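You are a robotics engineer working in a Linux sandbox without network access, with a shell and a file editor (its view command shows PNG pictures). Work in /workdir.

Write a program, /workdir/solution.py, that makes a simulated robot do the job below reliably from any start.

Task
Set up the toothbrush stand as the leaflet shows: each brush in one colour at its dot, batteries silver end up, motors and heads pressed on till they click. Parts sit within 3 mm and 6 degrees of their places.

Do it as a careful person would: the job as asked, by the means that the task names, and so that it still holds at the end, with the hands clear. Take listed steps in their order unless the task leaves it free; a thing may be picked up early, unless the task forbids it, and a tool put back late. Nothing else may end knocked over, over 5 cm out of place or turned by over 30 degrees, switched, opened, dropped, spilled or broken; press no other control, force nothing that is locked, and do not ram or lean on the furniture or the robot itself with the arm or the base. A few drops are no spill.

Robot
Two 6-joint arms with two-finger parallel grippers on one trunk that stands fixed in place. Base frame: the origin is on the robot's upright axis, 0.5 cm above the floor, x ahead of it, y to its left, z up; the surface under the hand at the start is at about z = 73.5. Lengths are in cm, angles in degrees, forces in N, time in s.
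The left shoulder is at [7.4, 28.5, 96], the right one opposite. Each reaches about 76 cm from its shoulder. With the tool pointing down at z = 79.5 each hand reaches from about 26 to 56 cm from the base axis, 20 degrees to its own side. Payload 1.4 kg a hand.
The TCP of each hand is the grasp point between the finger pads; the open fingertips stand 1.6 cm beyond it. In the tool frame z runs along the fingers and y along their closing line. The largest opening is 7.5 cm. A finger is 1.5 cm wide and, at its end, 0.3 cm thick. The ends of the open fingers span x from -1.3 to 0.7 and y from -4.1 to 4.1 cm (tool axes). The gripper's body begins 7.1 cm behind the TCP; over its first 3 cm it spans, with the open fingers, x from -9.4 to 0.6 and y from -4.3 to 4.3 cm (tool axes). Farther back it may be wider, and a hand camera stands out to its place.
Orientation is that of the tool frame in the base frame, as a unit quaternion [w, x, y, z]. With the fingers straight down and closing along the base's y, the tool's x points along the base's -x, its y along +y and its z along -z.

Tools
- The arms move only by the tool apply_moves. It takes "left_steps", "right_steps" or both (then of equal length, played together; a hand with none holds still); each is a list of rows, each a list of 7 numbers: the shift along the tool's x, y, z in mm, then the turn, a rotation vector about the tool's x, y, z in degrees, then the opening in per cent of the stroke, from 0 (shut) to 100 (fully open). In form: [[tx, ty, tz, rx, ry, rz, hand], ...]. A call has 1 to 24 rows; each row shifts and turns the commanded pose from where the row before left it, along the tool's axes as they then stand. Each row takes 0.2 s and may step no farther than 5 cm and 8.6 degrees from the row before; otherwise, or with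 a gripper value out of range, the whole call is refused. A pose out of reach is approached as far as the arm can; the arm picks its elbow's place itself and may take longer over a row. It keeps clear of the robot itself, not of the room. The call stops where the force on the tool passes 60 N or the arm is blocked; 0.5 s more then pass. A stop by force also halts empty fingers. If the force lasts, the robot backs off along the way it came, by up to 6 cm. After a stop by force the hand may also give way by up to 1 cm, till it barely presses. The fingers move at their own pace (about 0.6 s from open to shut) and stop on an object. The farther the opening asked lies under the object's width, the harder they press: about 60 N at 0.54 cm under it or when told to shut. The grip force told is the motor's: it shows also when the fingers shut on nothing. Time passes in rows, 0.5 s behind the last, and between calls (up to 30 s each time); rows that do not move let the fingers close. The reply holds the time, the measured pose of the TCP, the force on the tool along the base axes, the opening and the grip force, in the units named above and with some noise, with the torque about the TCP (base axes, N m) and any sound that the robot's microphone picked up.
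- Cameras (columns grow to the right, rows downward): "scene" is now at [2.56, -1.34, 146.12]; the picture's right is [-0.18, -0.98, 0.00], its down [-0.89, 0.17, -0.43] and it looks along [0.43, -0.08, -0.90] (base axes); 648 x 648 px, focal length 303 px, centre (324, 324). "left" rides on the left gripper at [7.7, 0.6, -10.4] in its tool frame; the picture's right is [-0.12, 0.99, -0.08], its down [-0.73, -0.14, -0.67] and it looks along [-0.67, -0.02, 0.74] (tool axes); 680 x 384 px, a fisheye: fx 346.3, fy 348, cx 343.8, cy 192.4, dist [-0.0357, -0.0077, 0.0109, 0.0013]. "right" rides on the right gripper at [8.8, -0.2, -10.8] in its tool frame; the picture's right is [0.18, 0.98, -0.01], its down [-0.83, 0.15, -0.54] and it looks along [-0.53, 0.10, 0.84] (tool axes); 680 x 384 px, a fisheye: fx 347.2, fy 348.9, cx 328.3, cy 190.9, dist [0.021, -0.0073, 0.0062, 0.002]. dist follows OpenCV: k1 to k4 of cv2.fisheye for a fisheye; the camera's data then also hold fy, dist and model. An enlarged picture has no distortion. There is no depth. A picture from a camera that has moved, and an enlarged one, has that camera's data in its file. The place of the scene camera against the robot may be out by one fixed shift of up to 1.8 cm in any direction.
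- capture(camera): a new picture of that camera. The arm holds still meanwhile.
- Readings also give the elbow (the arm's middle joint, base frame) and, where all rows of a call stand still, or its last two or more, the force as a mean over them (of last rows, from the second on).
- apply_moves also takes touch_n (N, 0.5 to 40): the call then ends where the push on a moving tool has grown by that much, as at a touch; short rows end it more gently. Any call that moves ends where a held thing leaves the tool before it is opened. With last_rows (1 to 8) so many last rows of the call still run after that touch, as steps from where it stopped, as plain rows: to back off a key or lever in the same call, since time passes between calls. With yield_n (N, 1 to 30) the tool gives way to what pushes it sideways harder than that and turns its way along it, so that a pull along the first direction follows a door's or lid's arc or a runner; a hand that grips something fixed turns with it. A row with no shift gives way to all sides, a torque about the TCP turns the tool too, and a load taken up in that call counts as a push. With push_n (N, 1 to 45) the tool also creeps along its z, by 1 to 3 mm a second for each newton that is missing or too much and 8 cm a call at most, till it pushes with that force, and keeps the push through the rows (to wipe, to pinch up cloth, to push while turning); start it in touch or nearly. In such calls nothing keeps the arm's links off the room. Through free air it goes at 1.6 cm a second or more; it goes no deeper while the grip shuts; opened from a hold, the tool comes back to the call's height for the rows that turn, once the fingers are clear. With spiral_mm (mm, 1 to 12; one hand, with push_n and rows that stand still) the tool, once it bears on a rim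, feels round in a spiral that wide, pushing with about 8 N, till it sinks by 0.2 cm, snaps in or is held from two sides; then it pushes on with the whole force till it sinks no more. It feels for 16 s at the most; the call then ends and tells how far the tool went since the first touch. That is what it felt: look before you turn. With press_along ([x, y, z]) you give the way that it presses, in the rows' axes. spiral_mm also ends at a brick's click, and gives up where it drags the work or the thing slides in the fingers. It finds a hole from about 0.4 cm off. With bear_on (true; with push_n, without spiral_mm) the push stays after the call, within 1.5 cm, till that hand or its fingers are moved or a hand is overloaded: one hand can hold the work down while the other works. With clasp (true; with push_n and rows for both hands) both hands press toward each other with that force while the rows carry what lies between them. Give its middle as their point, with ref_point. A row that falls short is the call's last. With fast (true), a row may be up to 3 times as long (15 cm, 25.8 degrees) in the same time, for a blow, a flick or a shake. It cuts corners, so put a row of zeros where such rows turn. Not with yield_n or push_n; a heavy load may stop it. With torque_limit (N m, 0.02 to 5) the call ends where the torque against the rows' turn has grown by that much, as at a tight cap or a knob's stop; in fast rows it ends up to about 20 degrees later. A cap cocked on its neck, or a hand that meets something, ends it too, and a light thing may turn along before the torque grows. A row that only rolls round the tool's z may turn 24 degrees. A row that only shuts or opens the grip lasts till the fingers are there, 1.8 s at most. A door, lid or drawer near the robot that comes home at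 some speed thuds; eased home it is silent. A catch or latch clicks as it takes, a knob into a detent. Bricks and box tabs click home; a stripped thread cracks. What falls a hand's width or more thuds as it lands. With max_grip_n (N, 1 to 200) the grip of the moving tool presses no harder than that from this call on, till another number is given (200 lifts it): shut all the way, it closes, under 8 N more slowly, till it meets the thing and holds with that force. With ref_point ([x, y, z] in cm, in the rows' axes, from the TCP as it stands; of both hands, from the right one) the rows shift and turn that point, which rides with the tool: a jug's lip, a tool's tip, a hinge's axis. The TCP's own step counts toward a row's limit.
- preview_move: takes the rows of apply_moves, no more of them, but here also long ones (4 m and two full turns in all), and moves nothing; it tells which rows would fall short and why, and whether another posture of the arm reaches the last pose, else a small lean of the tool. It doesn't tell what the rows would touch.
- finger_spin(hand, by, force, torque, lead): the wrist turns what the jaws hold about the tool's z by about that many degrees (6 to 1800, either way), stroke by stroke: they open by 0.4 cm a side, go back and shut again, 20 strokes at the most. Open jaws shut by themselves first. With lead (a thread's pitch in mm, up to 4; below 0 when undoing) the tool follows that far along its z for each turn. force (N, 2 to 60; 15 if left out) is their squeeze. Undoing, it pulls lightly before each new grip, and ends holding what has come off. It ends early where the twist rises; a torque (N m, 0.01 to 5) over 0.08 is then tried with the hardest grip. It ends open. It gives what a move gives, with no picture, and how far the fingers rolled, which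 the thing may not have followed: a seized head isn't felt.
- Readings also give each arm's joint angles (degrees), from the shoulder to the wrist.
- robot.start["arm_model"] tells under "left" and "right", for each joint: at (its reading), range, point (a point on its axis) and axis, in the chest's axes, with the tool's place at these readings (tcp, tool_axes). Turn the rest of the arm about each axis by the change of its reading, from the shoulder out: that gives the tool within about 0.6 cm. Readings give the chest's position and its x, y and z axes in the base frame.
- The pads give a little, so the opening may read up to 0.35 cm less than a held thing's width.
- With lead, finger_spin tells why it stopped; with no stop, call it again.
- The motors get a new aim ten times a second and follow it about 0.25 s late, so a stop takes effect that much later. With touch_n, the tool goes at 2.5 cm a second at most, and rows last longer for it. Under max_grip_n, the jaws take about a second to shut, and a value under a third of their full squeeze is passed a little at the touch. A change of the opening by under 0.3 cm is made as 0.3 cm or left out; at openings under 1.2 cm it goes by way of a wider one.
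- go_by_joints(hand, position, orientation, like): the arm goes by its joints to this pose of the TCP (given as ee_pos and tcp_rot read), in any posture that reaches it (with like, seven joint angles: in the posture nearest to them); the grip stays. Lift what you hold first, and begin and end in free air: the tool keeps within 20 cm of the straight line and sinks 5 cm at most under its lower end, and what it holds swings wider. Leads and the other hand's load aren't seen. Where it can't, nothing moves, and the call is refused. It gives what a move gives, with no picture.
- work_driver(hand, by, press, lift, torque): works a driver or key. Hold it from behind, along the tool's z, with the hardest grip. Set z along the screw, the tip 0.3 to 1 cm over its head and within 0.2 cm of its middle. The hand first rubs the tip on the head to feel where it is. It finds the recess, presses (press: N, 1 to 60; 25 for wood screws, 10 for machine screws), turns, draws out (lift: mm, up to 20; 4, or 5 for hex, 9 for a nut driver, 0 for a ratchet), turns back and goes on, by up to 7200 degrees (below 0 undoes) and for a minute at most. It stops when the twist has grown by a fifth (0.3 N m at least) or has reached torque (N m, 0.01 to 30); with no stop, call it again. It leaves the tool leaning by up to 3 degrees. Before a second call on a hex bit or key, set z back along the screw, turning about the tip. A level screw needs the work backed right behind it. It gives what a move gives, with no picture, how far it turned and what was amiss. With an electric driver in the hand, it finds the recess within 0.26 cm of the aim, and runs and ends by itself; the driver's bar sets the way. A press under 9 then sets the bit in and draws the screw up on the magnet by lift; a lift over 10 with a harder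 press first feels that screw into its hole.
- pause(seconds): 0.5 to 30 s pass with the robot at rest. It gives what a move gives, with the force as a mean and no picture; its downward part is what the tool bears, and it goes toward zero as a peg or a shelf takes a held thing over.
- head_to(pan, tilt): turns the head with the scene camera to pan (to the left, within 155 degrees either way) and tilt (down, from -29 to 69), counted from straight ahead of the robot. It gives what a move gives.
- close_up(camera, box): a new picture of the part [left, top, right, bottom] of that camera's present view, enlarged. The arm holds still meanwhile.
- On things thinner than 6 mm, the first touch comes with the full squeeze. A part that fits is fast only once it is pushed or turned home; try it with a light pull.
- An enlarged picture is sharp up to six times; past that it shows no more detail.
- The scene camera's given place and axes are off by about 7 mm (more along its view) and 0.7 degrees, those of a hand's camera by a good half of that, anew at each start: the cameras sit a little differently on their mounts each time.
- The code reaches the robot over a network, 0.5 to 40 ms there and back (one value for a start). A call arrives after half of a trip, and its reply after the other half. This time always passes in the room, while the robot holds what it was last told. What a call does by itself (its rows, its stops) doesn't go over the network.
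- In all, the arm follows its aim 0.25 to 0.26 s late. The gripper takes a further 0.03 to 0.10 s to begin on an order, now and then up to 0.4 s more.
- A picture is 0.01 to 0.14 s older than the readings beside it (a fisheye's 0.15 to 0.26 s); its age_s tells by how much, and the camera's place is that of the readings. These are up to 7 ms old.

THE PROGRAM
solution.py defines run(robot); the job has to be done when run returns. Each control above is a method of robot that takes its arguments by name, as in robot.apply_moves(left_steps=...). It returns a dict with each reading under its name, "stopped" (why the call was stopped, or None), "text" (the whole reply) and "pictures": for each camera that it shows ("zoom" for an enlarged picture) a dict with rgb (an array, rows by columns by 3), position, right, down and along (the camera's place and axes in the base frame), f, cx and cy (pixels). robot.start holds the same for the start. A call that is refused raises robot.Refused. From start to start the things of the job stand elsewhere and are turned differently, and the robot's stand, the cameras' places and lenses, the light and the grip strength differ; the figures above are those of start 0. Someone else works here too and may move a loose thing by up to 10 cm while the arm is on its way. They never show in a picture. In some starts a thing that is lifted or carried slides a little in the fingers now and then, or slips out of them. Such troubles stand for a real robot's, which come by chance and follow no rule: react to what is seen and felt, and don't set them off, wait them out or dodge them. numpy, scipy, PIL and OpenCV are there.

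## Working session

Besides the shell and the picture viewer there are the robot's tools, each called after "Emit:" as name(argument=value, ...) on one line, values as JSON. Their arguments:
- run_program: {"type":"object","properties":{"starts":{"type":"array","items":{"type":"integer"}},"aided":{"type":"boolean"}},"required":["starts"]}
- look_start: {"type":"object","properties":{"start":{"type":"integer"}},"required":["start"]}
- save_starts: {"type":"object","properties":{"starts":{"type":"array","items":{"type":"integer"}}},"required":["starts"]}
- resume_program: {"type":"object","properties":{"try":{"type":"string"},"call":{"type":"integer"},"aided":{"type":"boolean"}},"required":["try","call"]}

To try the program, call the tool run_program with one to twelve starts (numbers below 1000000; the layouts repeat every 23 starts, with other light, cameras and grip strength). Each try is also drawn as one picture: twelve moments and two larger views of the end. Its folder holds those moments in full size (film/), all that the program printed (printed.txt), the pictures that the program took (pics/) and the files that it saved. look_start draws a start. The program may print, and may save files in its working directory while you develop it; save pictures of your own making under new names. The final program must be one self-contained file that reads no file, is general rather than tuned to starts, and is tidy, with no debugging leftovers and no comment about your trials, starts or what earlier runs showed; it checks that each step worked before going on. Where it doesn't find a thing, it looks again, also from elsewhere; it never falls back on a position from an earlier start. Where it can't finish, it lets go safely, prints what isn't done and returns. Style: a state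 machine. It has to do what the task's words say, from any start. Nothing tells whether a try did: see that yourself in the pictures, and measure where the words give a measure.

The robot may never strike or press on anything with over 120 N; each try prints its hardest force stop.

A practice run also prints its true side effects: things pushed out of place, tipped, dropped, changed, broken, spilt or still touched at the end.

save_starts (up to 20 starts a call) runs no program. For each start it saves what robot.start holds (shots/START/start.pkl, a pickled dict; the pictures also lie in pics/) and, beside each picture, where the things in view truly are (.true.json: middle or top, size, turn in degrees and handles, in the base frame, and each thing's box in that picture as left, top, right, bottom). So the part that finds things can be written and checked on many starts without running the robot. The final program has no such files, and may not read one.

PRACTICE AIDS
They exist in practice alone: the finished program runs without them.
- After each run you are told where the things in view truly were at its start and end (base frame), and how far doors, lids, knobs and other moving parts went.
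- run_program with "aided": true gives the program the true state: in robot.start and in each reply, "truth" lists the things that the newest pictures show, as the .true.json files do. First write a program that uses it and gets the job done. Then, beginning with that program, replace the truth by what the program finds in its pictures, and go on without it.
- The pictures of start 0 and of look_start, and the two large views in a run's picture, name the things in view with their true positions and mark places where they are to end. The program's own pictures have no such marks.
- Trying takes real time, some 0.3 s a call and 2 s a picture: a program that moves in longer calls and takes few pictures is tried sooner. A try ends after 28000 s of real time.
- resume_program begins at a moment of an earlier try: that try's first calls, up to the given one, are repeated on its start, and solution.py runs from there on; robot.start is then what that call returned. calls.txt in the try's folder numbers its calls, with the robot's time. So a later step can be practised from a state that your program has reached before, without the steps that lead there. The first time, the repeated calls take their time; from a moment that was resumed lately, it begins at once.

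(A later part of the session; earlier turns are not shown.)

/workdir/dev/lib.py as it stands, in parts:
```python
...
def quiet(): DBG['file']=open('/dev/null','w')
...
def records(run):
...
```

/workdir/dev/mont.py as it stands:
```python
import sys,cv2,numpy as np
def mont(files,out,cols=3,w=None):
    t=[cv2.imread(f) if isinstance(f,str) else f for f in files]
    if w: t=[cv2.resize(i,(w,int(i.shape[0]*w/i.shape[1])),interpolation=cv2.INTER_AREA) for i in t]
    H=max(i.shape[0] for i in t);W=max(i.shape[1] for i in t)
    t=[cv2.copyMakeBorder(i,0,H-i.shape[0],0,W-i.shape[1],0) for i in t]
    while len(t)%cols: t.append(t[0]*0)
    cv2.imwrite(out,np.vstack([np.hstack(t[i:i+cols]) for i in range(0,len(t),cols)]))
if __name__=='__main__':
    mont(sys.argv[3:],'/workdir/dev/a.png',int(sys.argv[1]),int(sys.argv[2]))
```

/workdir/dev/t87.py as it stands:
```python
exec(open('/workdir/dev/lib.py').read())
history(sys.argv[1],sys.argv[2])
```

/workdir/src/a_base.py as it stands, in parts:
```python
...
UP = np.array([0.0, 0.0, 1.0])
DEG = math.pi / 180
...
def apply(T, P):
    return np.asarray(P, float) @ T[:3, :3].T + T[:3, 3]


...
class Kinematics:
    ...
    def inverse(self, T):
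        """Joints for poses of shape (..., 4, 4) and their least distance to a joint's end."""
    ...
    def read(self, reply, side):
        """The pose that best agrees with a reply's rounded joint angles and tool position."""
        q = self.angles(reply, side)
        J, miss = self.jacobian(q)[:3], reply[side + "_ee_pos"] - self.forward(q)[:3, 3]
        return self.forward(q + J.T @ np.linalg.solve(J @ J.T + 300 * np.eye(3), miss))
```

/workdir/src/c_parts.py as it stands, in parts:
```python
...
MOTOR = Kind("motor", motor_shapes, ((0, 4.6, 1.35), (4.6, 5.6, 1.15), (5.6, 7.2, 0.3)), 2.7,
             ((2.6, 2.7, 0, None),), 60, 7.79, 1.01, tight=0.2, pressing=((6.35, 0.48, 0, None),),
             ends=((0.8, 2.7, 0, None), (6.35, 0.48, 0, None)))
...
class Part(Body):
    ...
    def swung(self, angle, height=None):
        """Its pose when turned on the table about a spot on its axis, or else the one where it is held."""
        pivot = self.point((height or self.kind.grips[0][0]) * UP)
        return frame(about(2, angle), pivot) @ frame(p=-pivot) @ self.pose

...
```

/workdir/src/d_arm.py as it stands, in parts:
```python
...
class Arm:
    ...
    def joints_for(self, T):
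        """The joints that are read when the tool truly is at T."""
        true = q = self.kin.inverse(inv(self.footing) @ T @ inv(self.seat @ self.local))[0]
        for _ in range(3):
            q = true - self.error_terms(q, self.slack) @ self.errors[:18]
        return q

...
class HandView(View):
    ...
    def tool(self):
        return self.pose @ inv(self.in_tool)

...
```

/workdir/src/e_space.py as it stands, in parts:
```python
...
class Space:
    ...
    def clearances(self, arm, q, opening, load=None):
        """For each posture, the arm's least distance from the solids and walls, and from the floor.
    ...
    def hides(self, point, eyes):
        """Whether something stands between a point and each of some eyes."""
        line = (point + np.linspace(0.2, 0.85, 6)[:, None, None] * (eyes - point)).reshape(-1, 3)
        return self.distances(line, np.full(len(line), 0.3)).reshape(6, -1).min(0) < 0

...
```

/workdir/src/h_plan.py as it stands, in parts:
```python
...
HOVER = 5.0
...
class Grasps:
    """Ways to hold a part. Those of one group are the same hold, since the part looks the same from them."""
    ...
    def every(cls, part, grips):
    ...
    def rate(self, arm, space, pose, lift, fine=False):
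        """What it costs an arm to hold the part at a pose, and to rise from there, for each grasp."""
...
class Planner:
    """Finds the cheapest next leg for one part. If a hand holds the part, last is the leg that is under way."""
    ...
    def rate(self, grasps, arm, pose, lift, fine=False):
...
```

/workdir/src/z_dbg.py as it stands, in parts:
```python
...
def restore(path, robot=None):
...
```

```bash
cd /workdir && for s in 1052 1075 1098 1121; do echo "#### $s"; awk '/leg blue motor/{c=1} /leg (red|green) motor/{c=0} c' runs/049_start$s/log.txt | grep -v "creep\|moved before" | head -60 | cut -c1-150; done
```

```text
#### 1052
[361] leg blue motor left cost 19.55 g 135.00 1.10 skew 0.35 None [37.28 -3.79 75.36]
[361] == APPROACH blue motor t=547 real=578 MB=232/261
[366] loose blue motor 0.92 0.91 [ 0.21  0.04  0.14 -0.64 -0.1   0.12]
[366] == GRASP blue motor t=562 real=587 MB=232/261
[368] poise 1 [3, 4] [0.03 0.1 ] 1.82 fold 24.35
[369] dipped [0.07 0.18 0.05] 1.60 [ 1.72 -0.29  0.2 ]
[370] loose blue motor 0.73 0.89 [-0.13 -0.   -0.13 -0.27 -0.04 -0.56]
[370] grasp miss [ 0.04 -0.32  0.11] gap 5.63
[372] poise 2 [3, 4] [ 0.02 -0.  ] 0.31 fold 23.94
[373] dipped [ 0.04 -0.06  0.09] 1.76 [ 0.21 -0.02 -0.03]
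[374] loose blue motor 0.74 0.89 [ 0.03  0.07 -0.    0.15  0.02  0.11]
[374] grasp miss [ 0.16  0.04 -0.01] gap 5.63
[375] poise 1 [3, 4] [-0.02 -0.09] 0.20 fold 23.95
[377] closed 2.45 2.56 56.30
[378] == CARRY blue motor t=576 real=599 MB=231/261
[383] watch 2 1.00 0.17 32.00
[385] held blue motor [0.35 0.69 0.82] [-0.08 -0.01 -0.31  0.2   3.34  0.09]
[385] == SET_DOWN blue motor t=586 real=613 MB=223/261
[387] set down [-0.12 -0.08 -0.03 -0.25  0.51 -0.1 ]
[387] == RELEASE blue motor t=590 real=618 MB=223/261
[391] == CHECK blue motor t=596 real=623 MB=223/261
[392] loose blue motor 0.90 0.91 [ 0.68 -0.28  0.08  0.02 -0.01 -0.04]
[392] == CHOOSE blue motor t=596 real=623 MB=231/261
[392] HALT
#### 1075
[362] leg blue motor left cost 19.98 g 135.00 1.10 skew 0.35 None [37.28 -3.79 75.36]
[362] == APPROACH blue motor t=552 real=584 MB=231/270
[368] loose blue motor 0.91 0.96 [ 0.12 -0.01  0.18 -1.31 -0.21 -0.04]
[368] == GRASP blue motor t=569 real=594 MB=230/270
[370] poise 1 [3, 4] [-0.11  0.02] 1.43 fold 28.32
[371] dipped [-0.08  0.    0.19] 1.67 [ 1.08  0.07 -0.03]
[372] loose blue motor 0.73 0.89 [ 0.07  0.03  0.03 -0.48 -0.07 -0.44]
[372] grasp miss [0.08 0.1  0.14] gap 5.63
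[373] poise 1 [3, 4] [-0.09 -0.02] 0.25 fold 28.30
[375] closed 2.52 2.55 55.80
[376] == CARRY blue motor t=580 real=602 MB=230/270
[381] watch 2 1.00 0.12 32.00
[383] held blue motor [0.37 0.73 0.7 ] [-0.3  -0.16 -0.26 -2.81  3.67 -1.4 ]
[383] == SET_DOWN blue motor t=589 real=616 MB=220/270
[385] set down [ 0.11 -0.   -0.05  0.12  0.23  0.23]
[385] == RELEASE blue motor t=593 real=622 MB=220/270
[389] == CHECK blue motor t=600 real=627 MB=220/270
[390] loose blue motor 0.93 0.94 [ 0.08 -0.1   0.14 -0.09  0.05 -0.22]
[390] == CHOOSE blue motor t=600 real=628 MB=230/270
[390] HALT
#### 1098
[365] leg blue motor left cost 26.46 g 140.00 1.10 skew 0.00 None [37.28 -3.79 75.21]
[365] == APPROACH blue motor t=532 real=574 MB=229/266
[370] loose blue motor 0.81 0.90 [ 0.22  0.37  0.13 -0.82 -0.13 -1.9 ]
[370] == GRASP blue motor t=547 real=582 MB=232/266
[374] poise 3 [3, 4] [-0.01 -0.01] 1.57 fold 4.57
[375] dipped [ 0.18 -0.08  0.57] 1.92 [ 0.51  0.88 -0.64]
[376] dipped [-0.01 -0.23  0.27] 2.64 [-0.21  1.59 -1.51]
[377] dipped [ 0.02 -0.1   0.19] 2.89 [ 0.    0.3  -0.31]
[378] ends 0.17 0.28
[378] loose blue motor 0.00 0.18 [ -1.13  -4.83   0.3    0.07  -1.01 175.54]
[378] TROUBLE the blue motor isn't where it was
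[378] == RECOVER blue motor t=556 real=589 MB=232/266
[381] == CHOOSE blue motor t=561 real=592 MB=232/266
[381] == SEARCH blue motor t=561 real=592 MB=232/266
[390] census blue motor 0.48 [65.24 -0.03 75.26] False True
[390] == CHOOSE blue motor t=574 real=601 MB=237/266
[390] leg blue motor left cost 21.46 g 135.00 1.10 skew 0.35 None [37.28 -3.79 75.21]
[390] == APPROACH blue motor t=574 real=604 MB=237/266
[395] ends 0.73 0.48
[395] loose blue motor 0.92 0.73 [ 0.03 -0.5   0.08 -0.5  -0.07  0.36]
[397] == GRASP blue motor t=587 real=613 MB=221/266
[400] poise 2 [3, 4] [0.02 0.1 ] 1.12 fold 24.53
[401] dipped [0.11 0.03 0.34] 1.58 [ 0.61  0.21 -0.2 ]
[402] dipped [0.12 0.01 0.3 ] 1.88 [ 0.01  0.12 -0.18]
[403] dipped [0.1  0.03 0.25] 2.11 [ 0.03  0.01 -0.  ]
[404] dipped [0.1  0.03 0.24] 2.33 [ 0.01  0.   -0.  ]
[405] loose blue motor 0.79 0.84 [-0.13  0.51  0.16  0.49  0.07  0.61]
[405] grasp miss [ 0.45  0.03 -0.31] gap 5.63
[413] poise 7 [3, 4] [ 0.14 -0.25] 0.13 fold 24.52
[414] loose blue motor 0.79 0.85 [-0.03  0.26  0.02 -0.11 -0.02 -0.14]
[414] grasp miss [ 0.47  0.04 -0.33] gap 5.63
[422] poise 7 [3, 4] [ 0.16 -0.42] 0.08 fold 24.33
[423] loose blue motor 0.77 0.86 [-0.02  0.04  0.01  0.03  0.01  0.08]
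[423] grasp miss [ 0.41  0.03 -0.3 ] gap 5.63
[431] poise 7 [3, 4] [ 0.22 -0.4 ] 0.10 fold 24.32
[432] loose blue motor 0.77 0.85 [-0.05  0.12  0.01  0.01  0.    0.07]
[432] grasp miss [ 0.49 -0.02 -0.37] gap 5.63
[432] TROUBLE the fingers don't get around the blue motor
[432] == RECOVER blue motor t=620 real=637 MB=232/266
[435] == CHOOSE blue motor t=624 real=639 MB=232/266
[638] leg blue motor left cost 23.80 g 130.00 1.10 skew 0.00 None [37.28 -3.79 75.21]
[638] == APPROACH blue motor t=916 real=963 MB=242/274
[644] loose blue motor 0.88 0.94 [-0.14  0.01 -0.02  0.53  0.08 -0.19]
[644] == GRASP blue motor t=938 real=976 MB=242/274
[648] poise 3 [3, 4] [-0.05  0.03] 0.87 fold 23.23
[649] dipped [0.   0.01 0.27] 2.06 [ 0.43  0.22 -0.09]
[650] dipped [-0.04 -0.04  0.24] 2.29 [0.02 0.01 0.01]
[651] loose blue motor 0.75 0.86 [ 0.11 -0.09  0.08  0.01  0.    0.66]
[651] grasp miss [0.09 0.11 0.2 ] gap 3.76
[655] poise 4 [3, 4] [ 0.03 -0.06] 0.55 fold 23.41
[656] dipped [ 0.1  -0.08  0.35] 2.10 [0.09 0.13 0.04]
[658] closed 2.46 2.56 55.80
[659] == CARRY blue motor t=955 real=989 MB=242/274
[664] watch 2 0.88 0.25 32.00
[666] held blue motor [0.47 0.79 0.85] [0.01 0.05 0.   0.9  0.53 0.46]
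[666] == SET_DOWN blue motor t=965 real=1003 MB=242/274
[668] set down [-0.37  0.14  0.14  0.38  0.88  0.04]
[668] == RELEASE blue motor t=969 real=1009 MB=242/274
[672] == CHECK blue motor t=975 real=1013 MB=242/274
[673] ends 0.86 0.49
#### 1121
[377] leg blue motor left cost 24.39 g 140.00 1.10 skew 0.00 None [36.   -3.45 75.25]
[377] == APPROACH blue motor t=553 real=591 MB=234/272
[382] loose blue motor 0.87 0.92 [-0.04  0.24 -0.09 -0.22 -0.03 -3.58]
[382] == GRASP blue motor t=568 real=599 MB=232/272
[389] poise 6 [3, 4] [-0.05 -0.  ] 2.39 fold 2.85
[390] dipped [-0.03 -0.08  0.26] 4.70 [-0.75  6.19 -4.19]
[391] dipped [-0.02 -0.08  0.07] 4.40 [ 0.53  0.51 -1.7 ]
[392] ends 0.10 0.12
[392] loose blue motor 0.00 0.10 [-2.03  8.42 -0.83 -0.49 -0.09  3.52]
[392] TROUBLE the blue motor isn't where it was
[392] == RECOVER blue motor t=579 real=608 MB=232/272
[395] == CHOOSE blue motor t=584 real=611 MB=232/272
[395] == SEARCH blue motor t=584 real=611 MB=232/272
[404] census blue motor 0.97 [65.99 -0.24 75.24] False True
[404] == CHOOSE blue motor t=599 real=621 MB=242/272
[404] leg blue motor left cost 21.47 g 135.00 1.10 skew 0.00 None [37.28 -3.79 75.25]
[404] == APPROACH blue motor t=599 real=624 MB=242/272
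[407] loose blue motor 0.88 0.89 [-0.64  0.16 -0.11  0.65  0.46  0.41]
[407] == GRASP blue motor t=608 real=630 MB=232/272
[412] poise 4 [3, 4] [-0.09 -0.01] 1.12 fold 27.64
[413] dipped [ 0.1  -0.08  0.81] 2.27 [ 0.12  0.3  -0.1 ]
[414] dipped [-0.12  0.01  0.27] 2.72 [ 0.28  0.38 -0.11]
[415] dipped [-0.1   0.05  0.25] 2.98 [-0.02  0.09 -0.1 ]
[416] loose blue motor 0.87 0.80 [ 0.41 -0.07  0.28 -0.47 -0.34  0.32]
[416] grasp miss [-0.28  0.37  0.28] gap 3.75
[424] poise 7 [3, 4] [-0.48  0.09] 0.10 fold 28.62
[425] loose blue motor 0.86 0.80 [ 0.07 -0.03  0.19 -0.12 -0.08  0.03]
[425] grasp miss [-0.29  0.38  0.25] gap 3.75
[432] poise 7 [3, 4] [-0.02 -0.01] 0.35 fold 28.52
[433] dipped [-0.05 -0.04  0.11] 1.65 [ 0.04  0.32 -0.09]
[434] loose blue motor 0.89 0.74 [ 0.   -0.1  -0.05  1.39  0.92 -2.14]
[434] grasp miss [ 0.09 -0.12  0.2 ] gap 3.75
[436] poise 2 [3, 4] [0.09 0.01] 0.31 fold 29.32
[438] closed 2.46 2.55 55.50
[439] == CARRY blue motor t=640 real=655 MB=233/272
[444] watch 2 1.00 0.27 32.00
[446] held blue motor [0.5  0.87 0.89] [ 0.04  0.04 -0.03  0.45 -0.69  0.2 ]
[446] == SET_DOWN blue motor t=651 real=669 MB=220/272
[448] set down [-0.16  0.07  0.08  0.02  0.59  0.23]
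[448] == RELEASE blue motor t=656 real=674 MB=220/272
[452] == CHECK blue motor t=662 real=679 MB=220/272
[453] loose blue motor 0.93 0.90 [ 0.16 -0.06  0.1  -0.43  0.25  0.42]
[453] == CHOOSE blue motor t=662 real=680 MB=232/272
[453] HALT
```

```bash
cd /workdir && for s in 1052 1075 1098 1121; do echo "#### $s"; python3 dev/t87.py 049_start$s "blue brush motor"; done; sed -n 335,375p runs/048_start1052/calls.txt | cut -c1-200
```

```text
#### 1052
0 blue brush motor [65.8, 0.4, 75.0] -81.0 90 [73.7, 76.3]
377 blue brush motor [65.9, 0.7, 75.0] 32.0 90 [73.6, 76.4]
378 blue brush motor [65.3, 1.0, 75.6] 13.0 92 [74.1, 77.1]
379 blue brush motor [36.5, -6.1, 77.8] -44.0 94 [76.0, 79.6]
386 blue brush motor [36.3, -6.3, 76.2] -33.0 91 [74.6, 77.8]
387 blue brush motor [36.4, -6.3, 75.0] -28.0 90 [73.4, 76.6]
388 blue brush motor [36.7, -6.5, 75.0] -28.0 90 [73.4, 76.6]
390 blue brush motor [37.1, -6.5, 75.0] -30.0 90 [73.2, 76.7]
#### 1075
0 blue brush motor [65.8, 0.4, 75.0] -81.0 90 [73.7, 76.3]
375 blue brush motor [66.2, 0.6, 75.4] 115.0 88 [74.0, 76.7]
376 blue brush motor [65.6, 0.8, 76.1] 25.0 90 [74.7, 77.4]
377 blue brush motor [36.7, -6.2, 78.3] -47.0 94 [76.6, 80.0]
384 blue brush motor [36.3, -6.2, 76.2] -33.0 91 [74.6, 77.7]
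385 blue brush motor [36.6, -6.2, 75.0] -29.0 90 [73.5, 76.5]
387 blue brush motor [36.8, -6.3, 75.0] -30.0 90 [73.4, 76.6]
#### 1098
0 blue brush motor [65.8, 0.4, 75.0] -81.0 90 [73.7, 76.3]
659 blue brush motor [65.3, 0.7, 76.2] -9.0 91 [74.8, 77.6]
660 blue brush motor [36.2, -6.5, 77.7] -30.0 90 [76.0, 79.4]
667 blue brush motor [36.1, -6.4, 76.1] -29.0 90 [74.4, 77.8]
668 blue brush motor [35.9, -6.3, 75.0] -27.0 89 [73.3, 76.7]
#### 1121
0 blue brush motor [65.8, 0.4, 75.0] -81.0 90 [73.7, 76.3]
385 blue brush motor [66.1, 0.4, 75.0] -1.0 93 [73.2, 76.7]
386 blue brush motor [67.3, 0.7, 75.0] 10.0 90 [73.4, 76.6]
390 blue brush motor [66.6, 0.1, 75.0] 37.0 91 [73.1, 76.8]
439 blue brush motor [66.3, 0.4, 76.5] 38.0 92 [74.6, 78.4]
440 blue brush motor [36.5, -6.0, 77.9] -30.0 90 [76.2, 79.6]
441 blue brush motor [36.5, -6.0, 77.7] -30.0 90 [76.0, 79.4]
447 blue brush motor [36.5, -6.3, 76.4] -31.0 90 [74.7, 78.1]
448 blue brush motor [36.4, -6.2, 75.0] -30.0 90 [73.3, 76.7]
335 534.8 s apply_moves
336 534.8 s close_up
337 535.0 s close_up
338 536.4 s apply_moves
339 537.3 s apply_moves
340 537.3 s close_up
341 537.5 s close_up
342 539.6 s apply_moves
343 540.8 s apply_moves
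344 540.8 s close_up
345 541.0 s close_up
346 544.1 s apply_moves
347 545.6 s apply_moves
348 546.7 s apply_moves
349 549.2 s apply_moves
350 549.2 s close_up
351 549.4 s close_up
352 560.3 s apply_moves
353 561.0 s go_by_joints
354 566.0 s apply_moves
355 566.7 s go_by_joints
356 566.7 s close_up
357 569.5 s apply_moves
358 570.4 s apply_moves
359 571.3 s apply_moves
360 572.2 s apply_moves
361 573.1 s apply_moves
362 574.3 s apply_moves
363 575.4 s apply_moves
364 576.5 s apply_moves
365 576.5 s close_up
366 578.3 s apply_moves
367 580.5 s apply_moves
368 581.2 s go_by_joints
369 586.5 s apply_moves
370 587.5 s apply_moves
371 588.2 s go_by_joints
372 589.3 s apply_moves
373 589.3 s capture
374 593.9 s apply_moves
375 594.6 s go_by_joints
```

```bash
cd /workdir && python3 dev/mont.py 3 500 runs/049_start1098/ov/370.jpg runs/049_start1098/ov/378.jpg runs/049_start1098/ov/405.jpg runs/049_start1098/ov/432.jpg runs/049_start1121/ov/392.jpg runs/049_start1121/ov/416.jpg; python3 - <<'EOF'
exec(open('/workdir/dev/lib.py').read())
for run,a,b in (('049_start1098',370,381),('049_start1121',382,394)):
    print(run)
    for e in records('/workdir/runs/'+run):
        if a<=e['n']<=b and e['r'] and 'left_ee_pos' in e['r']:
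            r=e['r']; print(e['n'],e['name'][:5],r['left_ee_pos'],r['left_joint angles'],r['left_opening'],r['left_wrist_force'],[ (t['centre']) for t in r.get('truth') or [] if t['name']=='blue brush motor'])
EOF
```

```text
049_start1098
371 apply [65.39, 2.02, 76.54] [18.5, 87.6, 0.0, 18.5, 37.1, 50.5, -57.1] 5.0 [-4.7, 0.4, 1.9] [[65.8, 0.4, 75.0]]
372 apply [65.7, 1.74, 77.09] [18.5, 87.6, 0.0, 18.0, 36.4, 50.1, -57.1] 5.0 [3.1, -0.9, 0.7] [[65.8, 0.4, 75.0]]
373 apply [65.84, 1.72, 77.0] [18.5, 87.6, 0.0, 18.3, 35.6, 50.1, -57.1] 5.0 [-0.5, 0.5, -0.1] [[65.8, 0.4, 75.0]]
374 apply [66.03, 1.65, 77.17] [18.5, 87.6, 0.0, 18.3, 34.9, 50.1, -57.1] 5.0 [0.3, -0.7, -0.8] [[65.8, 0.4, 75.0]]
375 apply [65.78, 1.71, 76.16] [18.5, 88.1, 0.0, 19.2, 34.3, 50.1, -57.1] 5.0 [0.3, -0.6, 1.8] [[65.8, 0.4, 75.0]]
376 apply [65.61, 1.58, 75.85] [18.3, 87.9, 0.0, 20.8, 32.8, 48.5, -57.0] 5.02 [-1.0, 1.0, 3.3] [[65.8, 0.4, 75.0]]
377 apply [65.64, 1.71, 75.76] [18.1, 87.9, 0.0, 21.1, 32.5, 48.1, -57.0] 5.0 [-0.6, 0.3, 3.9] [[65.8, 0.4, 75.0]]
379 apply [65.64, 1.71, 75.76] [18.1, 87.9, 0.0, 21.1, 32.5, 48.1, -57.0] 5.0 [-1.4, 0.5, 4.2] [[65.8, 0.4, 75.0]]
380 apply [65.1, 1.84, 79.05] [18.1, 83.0, 0.0, 23.0, 36.8, 48.1, -57.1] 5.0 [6.2, -2.0, -3.5] [[65.8, 0.4, 75.0]]
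381 go_by [64.94, 1.85, 78.95] [18.2, 82.6, 0.0, 23.8, 36.8, 48.1, -57.1] 5.0 [7.5, -1.9, -2.5] [[65.8, 0.4, 75.0]]
049_start1121
383 apply [65.36, 1.96, 77.16] [18.7, 85.3, 0.0, 21.7, 36.2, 51.0, -58.0] 3.8 [-2.6, 1.1, 2.0] [[65.8, 0.4, 75.0]]
384 apply [65.34, 1.95, 76.5] [18.7, 85.4, 0.0, 23.1, 34.7, 51.1, -57.9] 3.8 [4.0, -1.2, -0.1] [[65.8, 0.4, 75.0]]
385 apply [66.13, 1.7, 77.35] [18.8, 85.4, 0.0, 22.1, 33.3, 51.5, -57.9] 3.8 [-6.8, 2.0, 2.2] [[66.1, 0.4, 75.0]]
386 apply [66.39, 1.64, 78.14] [18.8, 87.1, 0.0, 17.1, 36.2, 51.8, -57.9] 3.8 [-3.5, 1.3, 2.7] [[67.3, 0.7, 75.0]]
387 apply [65.91, 1.8, 77.74] [18.9, 86.9, 0.0, 17.6, 37.4, 52.0, -57.9] 3.8 [-0.6, -0.9, 0.2] [[67.3, 0.7, 75.0]]
388 apply [65.94, 1.75, 77.82] [18.9, 87.3, 0.0, 16.7, 37.8, 52.0, -57.9] 3.8 [-2.0, 1.6, 0.6] [[67.3, 0.7, 75.0]]
389 apply [66.04, 1.79, 77.88] [18.9, 87.2, 0.0, 16.6, 37.7, 52.2, -57.9] 3.8 [-2.7, 1.5, 1.4] [[67.3, 0.7, 75.0]]
390 apply [65.4, 1.94, 75.73] [18.6, 86.5, 0.0, 22.8, 33.5, 50.7, -57.8] 3.8 [-5.5, 3.1, 3.4] [[66.6, 0.1, 75.0]]
391 apply [65.42, 1.97, 75.5] [17.8, 87.0, 0.0, 23.3, 31.8, 47.6, -57.5] 3.82 [3.1, 2.9, 9.1] [[66.6, 0.1, 75.0]]
393 apply [65.42, 1.97, 75.5] [17.8, 87.0, 0.0, 23.3, 31.8, 47.6, -57.5] 3.82 [3.0, 1.6, 8.9] [[66.6, 0.1, 75.0]]
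394 apply [65.17, 2.28, 79.47] [18.1, 82.6, 0.0, 22.2, 38.7, 49.6, -57.5] 3.8 [7.1, -1.3, -1.2] [[66.6, 0.1, 75.0]]
```

View /workdir/dev/a.png

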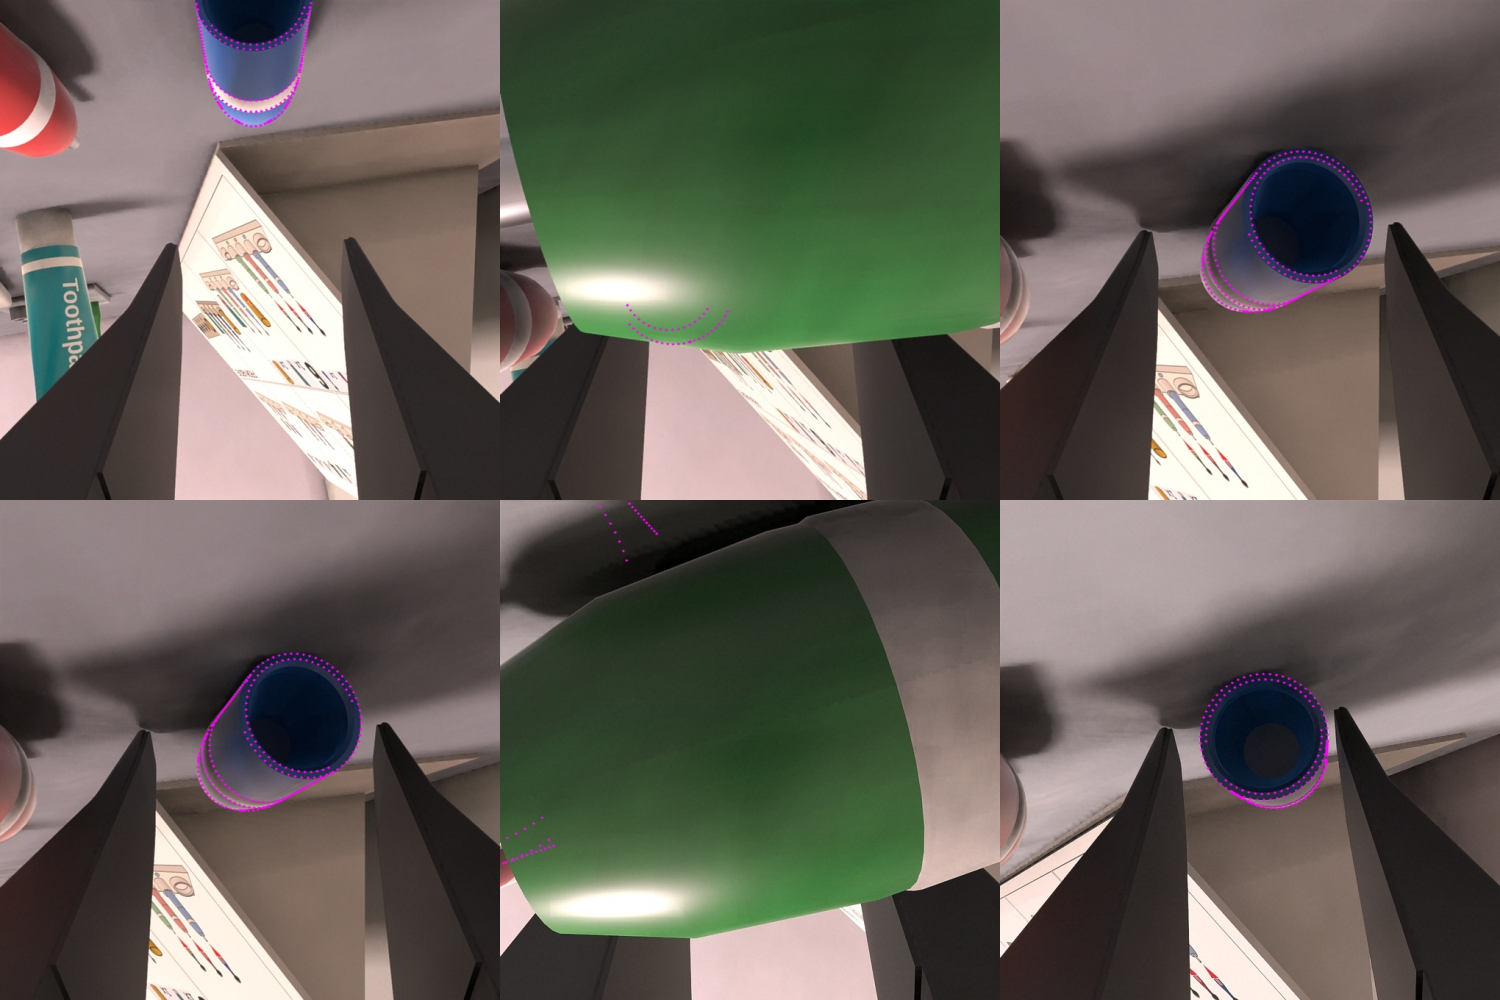

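```bash
cd /workdir && cat src/e_space.py && cat dev/t98.py && cat dev/t105.py && cat dev/p35.py | head -30 && cat dev/ed.py
```

```text
# -------------------------------------------------------------- free space

FAR = 3.5       # clearances over this aren't told apart
TALLEST = 12    # no loose part is taller
LEVERS = (35, 35, 28, 20, 16, 9)    # about how far (cm) each joint moves the hand in a radian


def raised(T, height):
    """The tool's pose that much higher. Close to the robot's shelf it also swerves forward, to pass it;
    at first only along the fingers' faces."""
    x, y, z = np.moveaxis(T[..., :3, 3:], -2, 0)
    height, need = np.asarray(height)[..., None], np.maximum(24.5 - x, 0) * (np.abs(y) < 46) * (z < 90)
    along = unit(np.cross(T[..., :3, 1], UP))
    early, late = np.clip(0.7 * height, 0, np.minimum(need, 1.4)), np.clip(height - 2.0, 0, np.maximum(need - 1, 0))
    return shifted(T, height * UP + early * along * along[..., :1] ** 3 + late * heading(0))


class Walls:
    """How far off the walls are at least, for each way that the room may be turned against the robot."""

    def __init__(self, turns):
        self.ways = np.array([heading(turn + side * 90 * DEG) for side in (1, 0, -1) for turn in turns])
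        self.least, self.most = np.zeros(len(self.ways)), np.full(len(self.ways), np.inf)
        self.daring = 0     # how much of the margin is given up, to get at a part

    def reach(self, centres, radii):
        return (centres @ self.ways.T + np.reshape(radii, (-1, 1))).max(-2)

    def widen(self, centres, radii):
        """Notes that some balls lie clear of the walls."""
        self.least = np.maximum(self.least, self.reach(centres, radii))

    def narrow(self, centres, radii):
        """Notes that some balls have met something, which may be a wall."""
        reach = self.reach(centres, radii)
        self.most = np.where(reach > self.least - 5, np.minimum(self.most, reach - 2.5), self.most)

    def distances(self, centres, radii):
        return (np.minimum(self.least + 4 * self.daring, self.most) - self.reach(centres, radii)).min(-1)


class Space:
    """What an arm has to keep clear of: a floor, the walls, and boxes and cylinders."""

    def __init__(self, floor, walls, other=None):
        self.floor, self.solids, self.walls = floor, [], walls
        self.box(shifted(SHELF[0], -0.7 * UP), np.add(SHELF[1], 1.4))
        self.cylinder(frame(p=[0, 0, 60]), 4, 80)
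        for y in (-30, 30):
            self.cylinder(frame(p=[6, y, 85]), 6, 14)
        if other:
            self.arm(other, other.posture)

    def box(self, foot, size):
        self.add(foot, np.array(size) / 2, False)

    def cylinder(self, foot, radius, height):
        self.add(foot, np.array([radius, radius, height / 2]), True)

    def add(self, foot, half, rounded):
        middle = foot @ frame(p=half * UP)
        self.solids.append((middle, half, rounded, np.abs(middle[:3, :3]) @ half + FAR))

    def part(self, part):
        for low, high, r in part.scale * np.array(part.kind.tiers):
            self.cylinder(part.pose @ frame(p=low * UP), r, high - low)

    def arm(self, arm, q):
        T = arm.kin.forward(q)
        shoulder, elbow, pitch, wrist = arm.kin.chain(q)
        self.box(T @ frame(p=[-4.4, 0, -11]), (12, arm.opening + 9, 14))
        self.box(T @ frame(p=[2, 0, -16]), (20, 8, 8))
        for a, b in ((shoulder, elbow), (elbow, pitch), (pitch, wrist), (wrist, arm.yaw_motor(q))):
            self.cylinder(frame(turn_onto(UP, b - a), a - 4 * unit(b - a)), 5.5, norm(b - a) + 8)

    def distances(self, P, r):
        """How far balls, with centres P and radii r, are from the solids."""
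        x, y, z = np.ascontiguousarray(P.T)
        least = np.full(len(P), FAR)
        for middle, half, rounded, reach in self.solids:
            c = middle[:3, 3]
            i = np.flatnonzero(np.abs(y - c[1]) < reach[1] + r)
            i = i[(np.abs(x[i] - c[0]) < reach[0] + r[i]) & (np.abs(z[i] - c[2]) < reach[2] + r[i])]
            if len(i):
                d = np.abs((P[i] - c) @ middle[:3, :3])
                d = np.c_[np.hypot(d[:, 0], d[:, 1]), d[:, 2]] - half[1:] if rounded else d - half
                away = np.linalg.norm(np.maximum(d, 0), axis=1) + np.minimum(d.max(1), 0)
                least[i] = np.minimum(least[i], away - r[i])
        return least

    def clearances(self, arm, q, opening, load=None):
        """For each posture, the arm's least distance from the solids and walls, and from the floor.
        The farther from the fingertips, the less exactly its place is known."""
        (centres, radii), tool = arm.balls(q, opening, load), arm.kin.forward(q)
        sizes = radii + np.minimum(0.035 * np.linalg.norm(centres - tool[:, None, :3, 3], axis=2), 0.6)
        solids = self.distances(centres.reshape(-1, 3), sizes.ravel()).reshape(sizes.shape).min(1)
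        shoulder, elbow = arm.kin.chain(q)[:2]
        camera, upper = (tool @ arm.mount)[:, :3, 3] - shoulder, unit(elbow - shoulder)
        own = np.linalg.norm(camera - np.maximum((camera * upper).sum(1), 0)[:, None] * upper, axis=1) - 7
        walls = self.walls.distances(centres[:, radii > 1], radii[radii > 1])
        return np.min([solids, own, walls], 0), (centres[..., 2] - radii).min(1) - self.floor

    def hides(self, point, eyes):
        """Whether something stands between a point and each of some eyes."""
        line = (point + np.linspace(0.2, 0.85, 6)[:, None, None] * (eyes - point)).reshape(-1, 3)
        return self.distances(line, np.full(len(line), 0.3)).reshape(6, -1).min(0) < 0

    def clearance(self, arm, q, opening, load=None):
        return np.minimum(*self.clearances(arm, q, opening, load))

    def paces(self, arm, path):
        """How fast to take each stretch of a path. A quick arm strays from its way, so it has to have room."""
        q = np.linspace(np.vstack([arm.posture, path[:-1]]), path, 24)
        room = self.clearance(arm, q.reshape(-1, 6), *arm.bulk).reshape(24, -1).min(0)
        return np.interp(room, (2, 3.3, FAR), (0.35, 0.65, 0.85))

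    def route(self, arm, goal):
        """Postures that take the arm and its load to the goal: straight up, across, and straight down."""
        start, kin, bulk, chance = arm.posture, arm.kin, arm.bulk, np.random.default_rng(1)

        def clear(q, headroom=0.0):
            solids, floor = self.clearances(arm, q, *bulk)
            return np.minimum(solids, floor - headroom)

        def nearest(T):
            return np.clip(kin.bent(kin.inverse(T)[0], 18 * DEG), kin.low + 2 * DEG, kin.high - 2 * DEG)

        def column(q):
            qs = np.vstack([q, nearest(raised(kin.forward(q), np.arange(1, 17) * 1.5))])
            room = clear(np.vstack([qs, (qs[1:] + qs[:-1]) / 2]))
            good = np.minimum(room[1:len(qs)], room[len(qs):]) >= min(room[0] - 0.45, 0.5)
            return qs[:1 + int(np.cumprod(good).sum())]

        if clear(goal[None])[0] < -1.5:
            return None
        ends = [column(start), column(goal)]
        # An empty hand crosses above all loose things if it can, since one of them may have been moved.
        far = norm((kin.forward(goal) - arm.pose)[:2, 3]) > 4
        headroom = TALLEST - 1 if far and not arm.held else 0
        tops = np.array([end[-1] for end in ends])
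        at_tops = np.maximum(clear(tops) - 0.05, [-FAR, 0.05])

        def spare(q):
            """The room beyond what is needed; close to the ends, no more is needed than there is."""
            near = (at_tops + 0.1 * np.linalg.norm((q[:, None] - tops) * LEVERS, axis=2)).min(1)
            return clear(q, height) - np.clip(near, least, need)

        for need, least, height, extra in ((3.2, 2, headroom, 20), (2, 2, headroom, 20), (2, 2, 0, 60), (2, 0.7, 0, 60),
                                           (1, 0.4, 0, 100), (0.4, -FAR, 0, 150)):
            mix = chance.uniform(-0.3, 1.3, (extra, 1)).clip(0, 1)
            spread = chance.uniform([-14, -14, 0], [14, 14, 24], (extra, 3)) * chance.uniform(0.2, 1, (extra, 1))
            vias = nearest(shifted(kin.forward(start + mix * (goal - start)), spread))
            vias[::5, 1:5] = np.radians([-5, 90, 65, 0])
            path = cheapest_path(*ends, vias, spare)
            if path is not None:
                if least < 2 or at_tops.min() < 1: log('tight route', need, least, at_tops, [len(end) for end in ends])  #DBG
                return path
        return None


def cheapest_path(first, last, vias, room):
    """Postures from the foot of one free chain of postures to the foot of another, by any vias, keeping room >= 0."""
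    nodes = np.vstack([first, last, vias])
    spots, index = nodes * LEVERS, np.arange(len(nodes))
    runs = spots - spots[:, None]
    cost = np.linalg.norm(runs, axis=2) + 1e-6
    chain = np.r_[np.zeros(len(first)), np.ones(len(last)), 2 + np.arange(len(vias))]
    known = (np.abs(index[:, None] - index) == 1) & (chain[:, None] == chain)
    free = room(nodes) >= 0
    graph = np.where(known, 0.7 * cost, (cost + 2) * (free[:, None] & free))
    for _ in range(150):
        before = dijkstra(graph, indices=0, return_predecessors=True)[1]
        if before[len(first)] < 0:
            break
        path = [len(first)]
        while path[0]:
            path.insert(0, before[path[0]])
        for a, b in zip(path, path[1:]):
            share = np.linspace(0, 1, 3 + int(cost[a, b]))[:, None]
            rooms = np.zeros(1) if known[a, b] else room(nodes[a] + share * (nodes[b] - nodes[a]))
            if rooms.min() < -0.05:
                worst = (spots[a] + share[rooms.argmin()] * runs[a, b] - spots)[:, None]
                along = np.clip((worst * runs).sum(2) / cost ** 2, 0, 1)[..., None]
                graph[(np.linalg.norm(worst - along * runs, axis=2) < 0.5 - 1.5 * rooms.min()) & ~known] = 0
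                break
            known[a, b] = True
        else:
            return nodes[path[1:]]
    return None
import os
os.environ['OMP_NUM_THREADS']=os.environ['OPENBLAS_NUM_THREADS']='1'
exec(open('/workdir/dev/lib.py').read())
quiet()
runs=sorted(r for r in glob.glob('/workdir/runs/03[3468]_*') if os.path.exists(r+'/ck'))
def make(seed):
    rng=np.random.default_rng(seed); run=runs[seed%len(runs)]
    n=re.search(r'\[(\d+)\] == APPROACH',open(run+'/log.txt').read())[1]
    job=restore(run+'/ck/ck_%s.pkl'%n); w=job.world; job.leg=None
    for a in job.arms: a.reading=a.aim=a.kin.forward(a.rest)
    kinds={k.name:k for k in (HANDLE,BATTERY,MOTOR,HEAD,TUBE,BEAKER)}
    job.inspected=True
    ps=[p for p in w.parts if p.kind is not HEAD and p.state=='loose']
    spots=[p.middle[:2] for p in ps]
    for p in ps: p.state='missing'
    for p,i in zip(ps,rng.permutation(len(ps))):
        for k in range(200):
            xy=spots[i]+rng.normal(0,1+k*.05,2); yaw=rng.uniform(0,6.28)
            p.pose=lying(p,np.r_[xy,w.table+p.scale*p.kind.radius],yaw) if p.kind is MOTOR and rng.random()<.85 else frame(about(2,yaw),np.r_[xy,w.table])
            P=apply(p.pose,p.skin())
            if w.space().distances(P,np.zeros(len(P))).min()>2 and min(norm(xy-a.kin.base[:2]) for a in job.arms)<max(60,min(norm(spots[i]-a.kin.base[:2]) for a in job.arms)): break
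        p.state='loose'; p.legs=0
    if rng.random()<.25: w.stand.pose=w.stand.pose@frame(about(2,math.pi))
    return run,job
if __name__=='__main__':
  for seed in range(*map(int,sys.argv[1:4])):
    run,job=make(seed); w=job.world; out=[]; t=time.time()
    for p in w.parts: p.sought=9
    while True:
        s=job.choose()
        if s is State.CHOOSE: out.append('DARE'); continue
        if s is not State.APPROACH: break
        leg=job.leg; p=leg.part
        if leg.cost>20 or p.kind is TUBE and leg.width>2: out.append('%s:%.0f/w%.1f'%(p,leg.cost,leg.width))
        p.pose=leg.goal if leg.socket is None else w.home(p,leg.socket)
        if leg.socket is not None:
            p.socket=leg.socket
            if p.kind.tight and not job.can_press(leg.goal@leg.grasp):
                p.state='placed'; out.append('amend %s %s'%(p,bool(job.plan(p))))
            p.state='home'; w.walls.daring=0
    print(seed,run[-13:],'legs',sum(p.legs for p in w.parts),'LEFT' if any(p.state!='home' for p in w.parts) else 'ok',[(str(p),p.state,p.pose is not None and p.middle.round()) for p in w.parts if p.state!='home'][:3],out,'%.0fs'%(time.time()-t),flush=True)
import os
os.environ['OMP_NUM_THREADS']=os.environ['OPENBLAS_NUM_THREADS']='1'
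exec(open('/workdir/dev/lib.py').read())
quiet()
runs=sorted(r for r in glob.glob('/workdir/runs/0[34][0368]_*') if os.path.exists(r+'/job.pkl') and r[14:17]>'034')
def make(seed):
    rng=np.random.default_rng(seed); run=runs[seed%len(runs)]
    n=re.search(r'\[(\d+)\] == APPROACH',open(run+'/log.txt').read())[1]
    job=restore(run+'/ck/ck_%s.pkl'%n); w=job.world; job.leg=None
    ps=[p for p in w.parts if p.kind is not HEAD and p.state=='loose']
    p=ps[rng.integers(len(ps))]
    for step in STEPS:
        if p.kind in step: break
        for o in w.parts:
            if o.kind in step: o.socket=w.sockets_for(o)[0]; o.pose=w.home(o,o.socket); o.state='home'; o.scale=w.stand.scale
    p0=p.pose
    for k in range(100):
        p.pose=p0; p.pose=shifted(p.swung(rng.uniform(-1,1)*(2 if p.kind is MOTOR else .2)),rng.uniform(5,10)*heading(rng.uniform(0,6.28)))
        P=apply(p.pose,p.skin())
        if w.space(but=p).distances(P,np.zeros(len(P))).min()>1.5 and P[:,0].min()>17: break
    return run,job,p
if __name__=='__main__':
  cnt={}
  for seed in range(*map(int,sys.argv[1:4])):
    run,job,p=make(seed); w=job.world
    for w.walls.daring in (0,2,4):
        pl=Planner(w,p,job.arms,None)
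        ok=np.isfinite(list(pl.takes.values())).any()
        if ok: break
    c=cnt.setdefault(p.kind.name,[0,0]); c[0]+=1; c[1]+=not ok
    if not ok:
        a=min(job.arms,key=lambda a:norm(p.middle-a.kin.base)); d=p.middle-a.kin.base
        print(seed,run[-13:],p,p.middle.round(),'r %.0f'%norm(d[:2]),'ang %.0f'%((bearing(p.axis)-bearing(d))/DEG%360) if not p.upright else 'up','clear' if job.clear_way(p) else '',flush=True)
  print(cnt)
import sys; sys.path.insert(0,'/workdir/dev')
from ed import *
sub('d_', "    # The motors' readings against the truth.", "    # From the motors' readings to where the arm is, and back.")
sub('k_', "            except (Trouble, self.robot.Refused) as trouble:\n", "            except (Trouble, ValueError, self.robot.Refused) as trouble:    # a fit that breaks down is a ValueError\n",
 "contextlib.suppress(Trouble, self.robot.Refused):\n                step(arm)", "contextlib.suppress(Trouble, ValueError, self.robot.Refused):\n                step(arm)",
'''            q = q[steep & (self.world.space(arm.other).clearance(arm, q, arm.gap) > 2.5)]
            if steep[0]:
                return
''','''            if steep[0]:
                return
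            q = q[steep & (self.world.space(arm.other).clearance(arm, q, arm.gap) > 2.5)]
''')
def sub(f,*pairs):
    import glob
    p=glob.glob('/workdir/src/%s*.py'%f)[0]; s=open(p).read()
    for a,b in zip(pairs[::2],pairs[1::2]):
        assert s.count(a)==1,(s.count(a),a)
        s=s.replace(a,b)
    open(p,'w').write(s)
def block(f,start,end,new):
    import glob
    p=glob.glob('/workdir/src/%s*.py'%f)[0]; s=open(p).read()
    assert s.count(start)==1,(s.count(start),start)
    a=s.index(start); b=s.index(end,a+len(start)) if end else len(s)
    open(p,'w').write(s[:a]+new+s[b:])
```

```bash
cd /workdir && cat > dev/t120.py <<'EOF'
exec(open('/workdir/dev/lib.py').read())
quiet()
for run,n in (('049_start1098',365),('049_start1121',377),('049_start1052',361),('044_start1029',344)):
    job=restore('/workdir/runs/%s/ck/ck_%d.pkl'%(run,n)); w=job.world
    part=next(p for p in w.parts if p.kind is MOTOR and p.colour=='blue')
    for gone in ((),('green',),('green','red')):
        for p in w.parts:
            if p.kind is MOTOR and p.colour in gone: p.state='missing'
        P=Planner(w,part,job.arms,None)
        tries=[(P.every,s*DEG) for s in (0,20,-20,35,-35)]+[(Grasps.every(part,[e]),0.) for e in part.kind.ends]
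        print(run,gone)
        for G,s in tries:
            for arm in job.arms:
                c=P.rate(G,arm,part.swung(s),HOVER)+G.cost; i=c.argmin()
                if np.isfinite(c[i]):
                    T=part.swung(s)@G.tool[i]; q=arm.kin.inverse(T)[0]
                    so,fl=P.spaces[arm].clearances(arm,q[None],G.width[i]+1)
                    print('  skew %3d w %.1f %5s cost %.1f g %d z %.1f fold %.0f read %.0f solids %.2f floor %.2f hides %s'%(round(s/DEG),G.width[i],arm.side,c[i],round(math.atan2(-G.tool[i][2,0],-G.tool[i][2,2])/DEG),G.pinch[i][2],(q[2]-arm.kin.bend)/DEG,(arm.joints_for(T)[2]-arm.kin.bend)/DEG,so[0],fl[0],P.spaces[arm].hides(apply(part.pose,2.5*UP),(T@arm.mount)[None,:3,3])))
EOF
python3 dev/t120.py
```

```text
049_start1098 ()
  skew   0 w 2.6  left cost 13.4 g 140 z 1.1 fold 16 read -0 solids 1.24 floor 0.18 hides [ True]
  skew  20 w 2.6  left cost 6.4 g 135 z 1.1 fold 34 read 26 solids 1.54 floor 0.19 hides [False]
  skew  35 w 2.6  left cost 5.8 g 140 z 1.1 fold 43 read 36 solids 1.62 floor 0.51 hides [False]
  skew   0 w 2.6  left cost 7.4 g 140 z 1.1 fold 25 read 14 solids 2.39 floor 0.19 hides [False]
049_start1098 ('green',)
  skew   0 w 2.6  left cost 10.7 g 140 z 1.1 fold 16 read -0 solids 2.14 floor 0.18 hides [False]
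  skew  20 w 2.6  left cost 6.4 g 135 z 1.1 fold 34 read 26 solids 1.54 floor 0.19 hides [False]
  skew  35 w 2.6  left cost 5.8 g 140 z 1.1 fold 43 read 36 solids 1.62 floor 0.51 hides [False]
  skew   0 w 2.6  left cost 7.4 g 140 z 1.1 fold 25 read 14 solids 2.39 floor 0.19 hides [False]
049_start1098 ('green', 'red')
  skew   0 w 2.6  left cost 10.6 g 140 z 1.1 fold 16 read -0 solids 3.50 floor 0.18 hides [False]
  skew  20 w 2.6  left cost 6.2 g 140 z 1.1 fold 43 read 37 solids 3.50 floor 0.18 hides [False]
  skew  35 w 2.6  left cost 5.7 g 140 z 1.1 fold 43 read 36 solids 3.50 floor 0.51 hides [False]
  skew   0 w 2.6  left cost 7.4 g 140 z 1.1 fold 25 read 14 solids 3.50 floor 0.19 hides [False]
049_start1121 ()
  skew   0 w 2.6  left cost 10.9 g 140 z 1.1 fold 22 read -0 solids 1.15 floor 0.17 hides [ True]
  skew  20 w 2.6  left cost 6.3 g 140 z 1.1 fold 32 read 22 solids 1.92 floor 0.41 hides [False]
  skew  35 w 2.6  left cost 5.9 g 140 z 1.1 fold 44 read 38 solids 1.60 floor 0.41 hides [False]
  skew   0 w 2.6  left cost 8.2 g 135 z 1.1 fold 21 read -0 solids 2.32 floor 0.18 hides [False]
049_start1121 ('green',)
  skew   0 w 2.6  left cost 8.2 g 140 z 1.1 fold 22 read -0 solids 2.06 floor 0.17 hides [False]
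  skew  20 w 2.6  left cost 6.3 g 140 z 1.1 fold 32 read 22 solids 1.92 floor 0.41 hides [False]
  skew  35 w 2.6  left cost 5.9 g 140 z 1.1 fold 44 read 38 solids 1.60 floor 0.41 hides [False]
  skew   0 w 2.6  left cost 7.0 g 140 z 1.1 fold 30 read 18 solids 2.28 floor 0.17 hides [False]
049_start1121 ('green', 'red')
  skew   0 w 2.6  left cost 8.1 g 140 z 1.1 fold 22 read -0 solids 3.50 floor 0.17 hides [False]
  skew  20 w 2.6  left cost 6.2 g 140 z 1.1 fold 45 read 38 solids 3.50 floor 0.17 hides [False]
  skew  35 w 2.6  left cost 5.7 g 140 z 1.1 fold 44 read 38 solids 3.50 floor 0.41 hides [False]
  skew   0 w 2.6  left cost 6.9 g 140 z 1.1 fold 30 read 18 solids 3.50 floor 0.17 hides [False]
049_start1052 ()
  skew  20 w 2.6  left cost 6.4 g 135 z 1.1 fold 33 read 21 solids 1.64 floor 0.19 hides [False]
  skew -20 w 2.6 right cost 15.0 g -40 z 1.1 fold 12 read 19 solids 1.01 floor 0.18 hides [False]
  skew  35 w 2.6  left cost 5.9 g 140 z 1.1 fold 42 read 32 solids 1.69 floor 0.51 hides [False]
  skew   0 w 2.6  left cost 11.0 g 140 z 1.1 fold 20 read -0 solids 2.41 floor 0.20 hides [ True]
049_start1052 ('green',)
  skew  20 w 2.6  left cost 6.4 g 140 z 1.1 fold 42 read 33 solids 1.42 floor 0.18 hides [False]
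  skew -20 w 2.6 right cost 15.0 g -40 z 1.1 fold 12 read 19 solids 1.01 floor 0.18 hides [False]
  skew  35 w 2.6  left cost 5.9 g 140 z 1.1 fold 42 read 32 solids 1.69 floor 0.51 hides [False]
  skew   0 w 2.6  left cost 8.5 g 140 z 1.1 fold 20 read -0 solids 2.61 floor 0.20 hides [False]
049_start1052 ('green', 'red')
  skew  20 w 2.6  left cost 6.2 g 140 z 1.1 fold 42 read 33 solids 3.50 floor 0.18 hides [False]
  skew -20 w 2.6 right cost 15.0 g -40 z 1.1 fold 12 read 19 solids 1.01 floor 0.18 hides [False]
  skew  35 w 2.6  left cost 5.7 g 140 z 1.1 fold 42 read 32 solids 3.50 floor 0.51 hides [False]
  skew   0 w 2.6  left cost 8.4 g 140 z 1.1 fold 20 read -0 solids 3.50 floor 0.20 hides [False]
044_start1029 ()
  skew   0 w 2.6  left cost 11.8 g 140 z 1.1 fold 19 read 0 solids 0.79 floor 0.18 hides [ True]
  skew  20 w 2.6  left cost 6.4 g 140 z 1.1 fold 31 read 17 solids 1.96 floor 0.50 hides [False]
  skew  35 w 2.6  left cost 5.8 g 140 z 1.1 fold 43 read 35 solids 1.64 floor 0.50 hides [False]
  skew   0 w 2.6  left cost 7.1 g 140 z 1.1 fold 28 read 12 solids 2.31 floor 0.20 hides [False]
044_start1029 ('green',)
  skew   0 w 2.6  left cost 8.9 g 140 z 1.1 fold 19 read 0 solids 2.09 floor 0.18 hides [False]
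  skew  20 w 2.6  left cost 6.4 g 140 z 1.1 fold 31 read 17 solids 1.96 floor 0.50 hides [False]
  skew  35 w 2.6  left cost 5.8 g 140 z 1.1 fold 43 read 35 solids 1.64 floor 0.50 hides [False]
  skew   0 w 2.6  left cost 7.1 g 140 z 1.1 fold 28 read 12 solids 2.31 floor 0.20 hides [False]
044_start1029 ('green', 'red')
  skew   0 w 2.6  left cost 8.8 g 140 z 1.1 fold 19 read 0 solids 3.50 floor 0.18 hides [False]
  skew  20 w 2.6  left cost 6.1 g 140 z 1.1 fold 44 read 36 solids 3.50 floor 0.18 hides [False]
  skew  35 w 2.6  left cost 5.7 g 140 z 1.1 fold 43 read 35 solids 3.50 floor 0.50 hides [False]
  skew   0 w 2.6  left cost 7.0 g 140 z 1.1 fold 28 read 12 solids 3.50 floor 0.20 hides [False]
```

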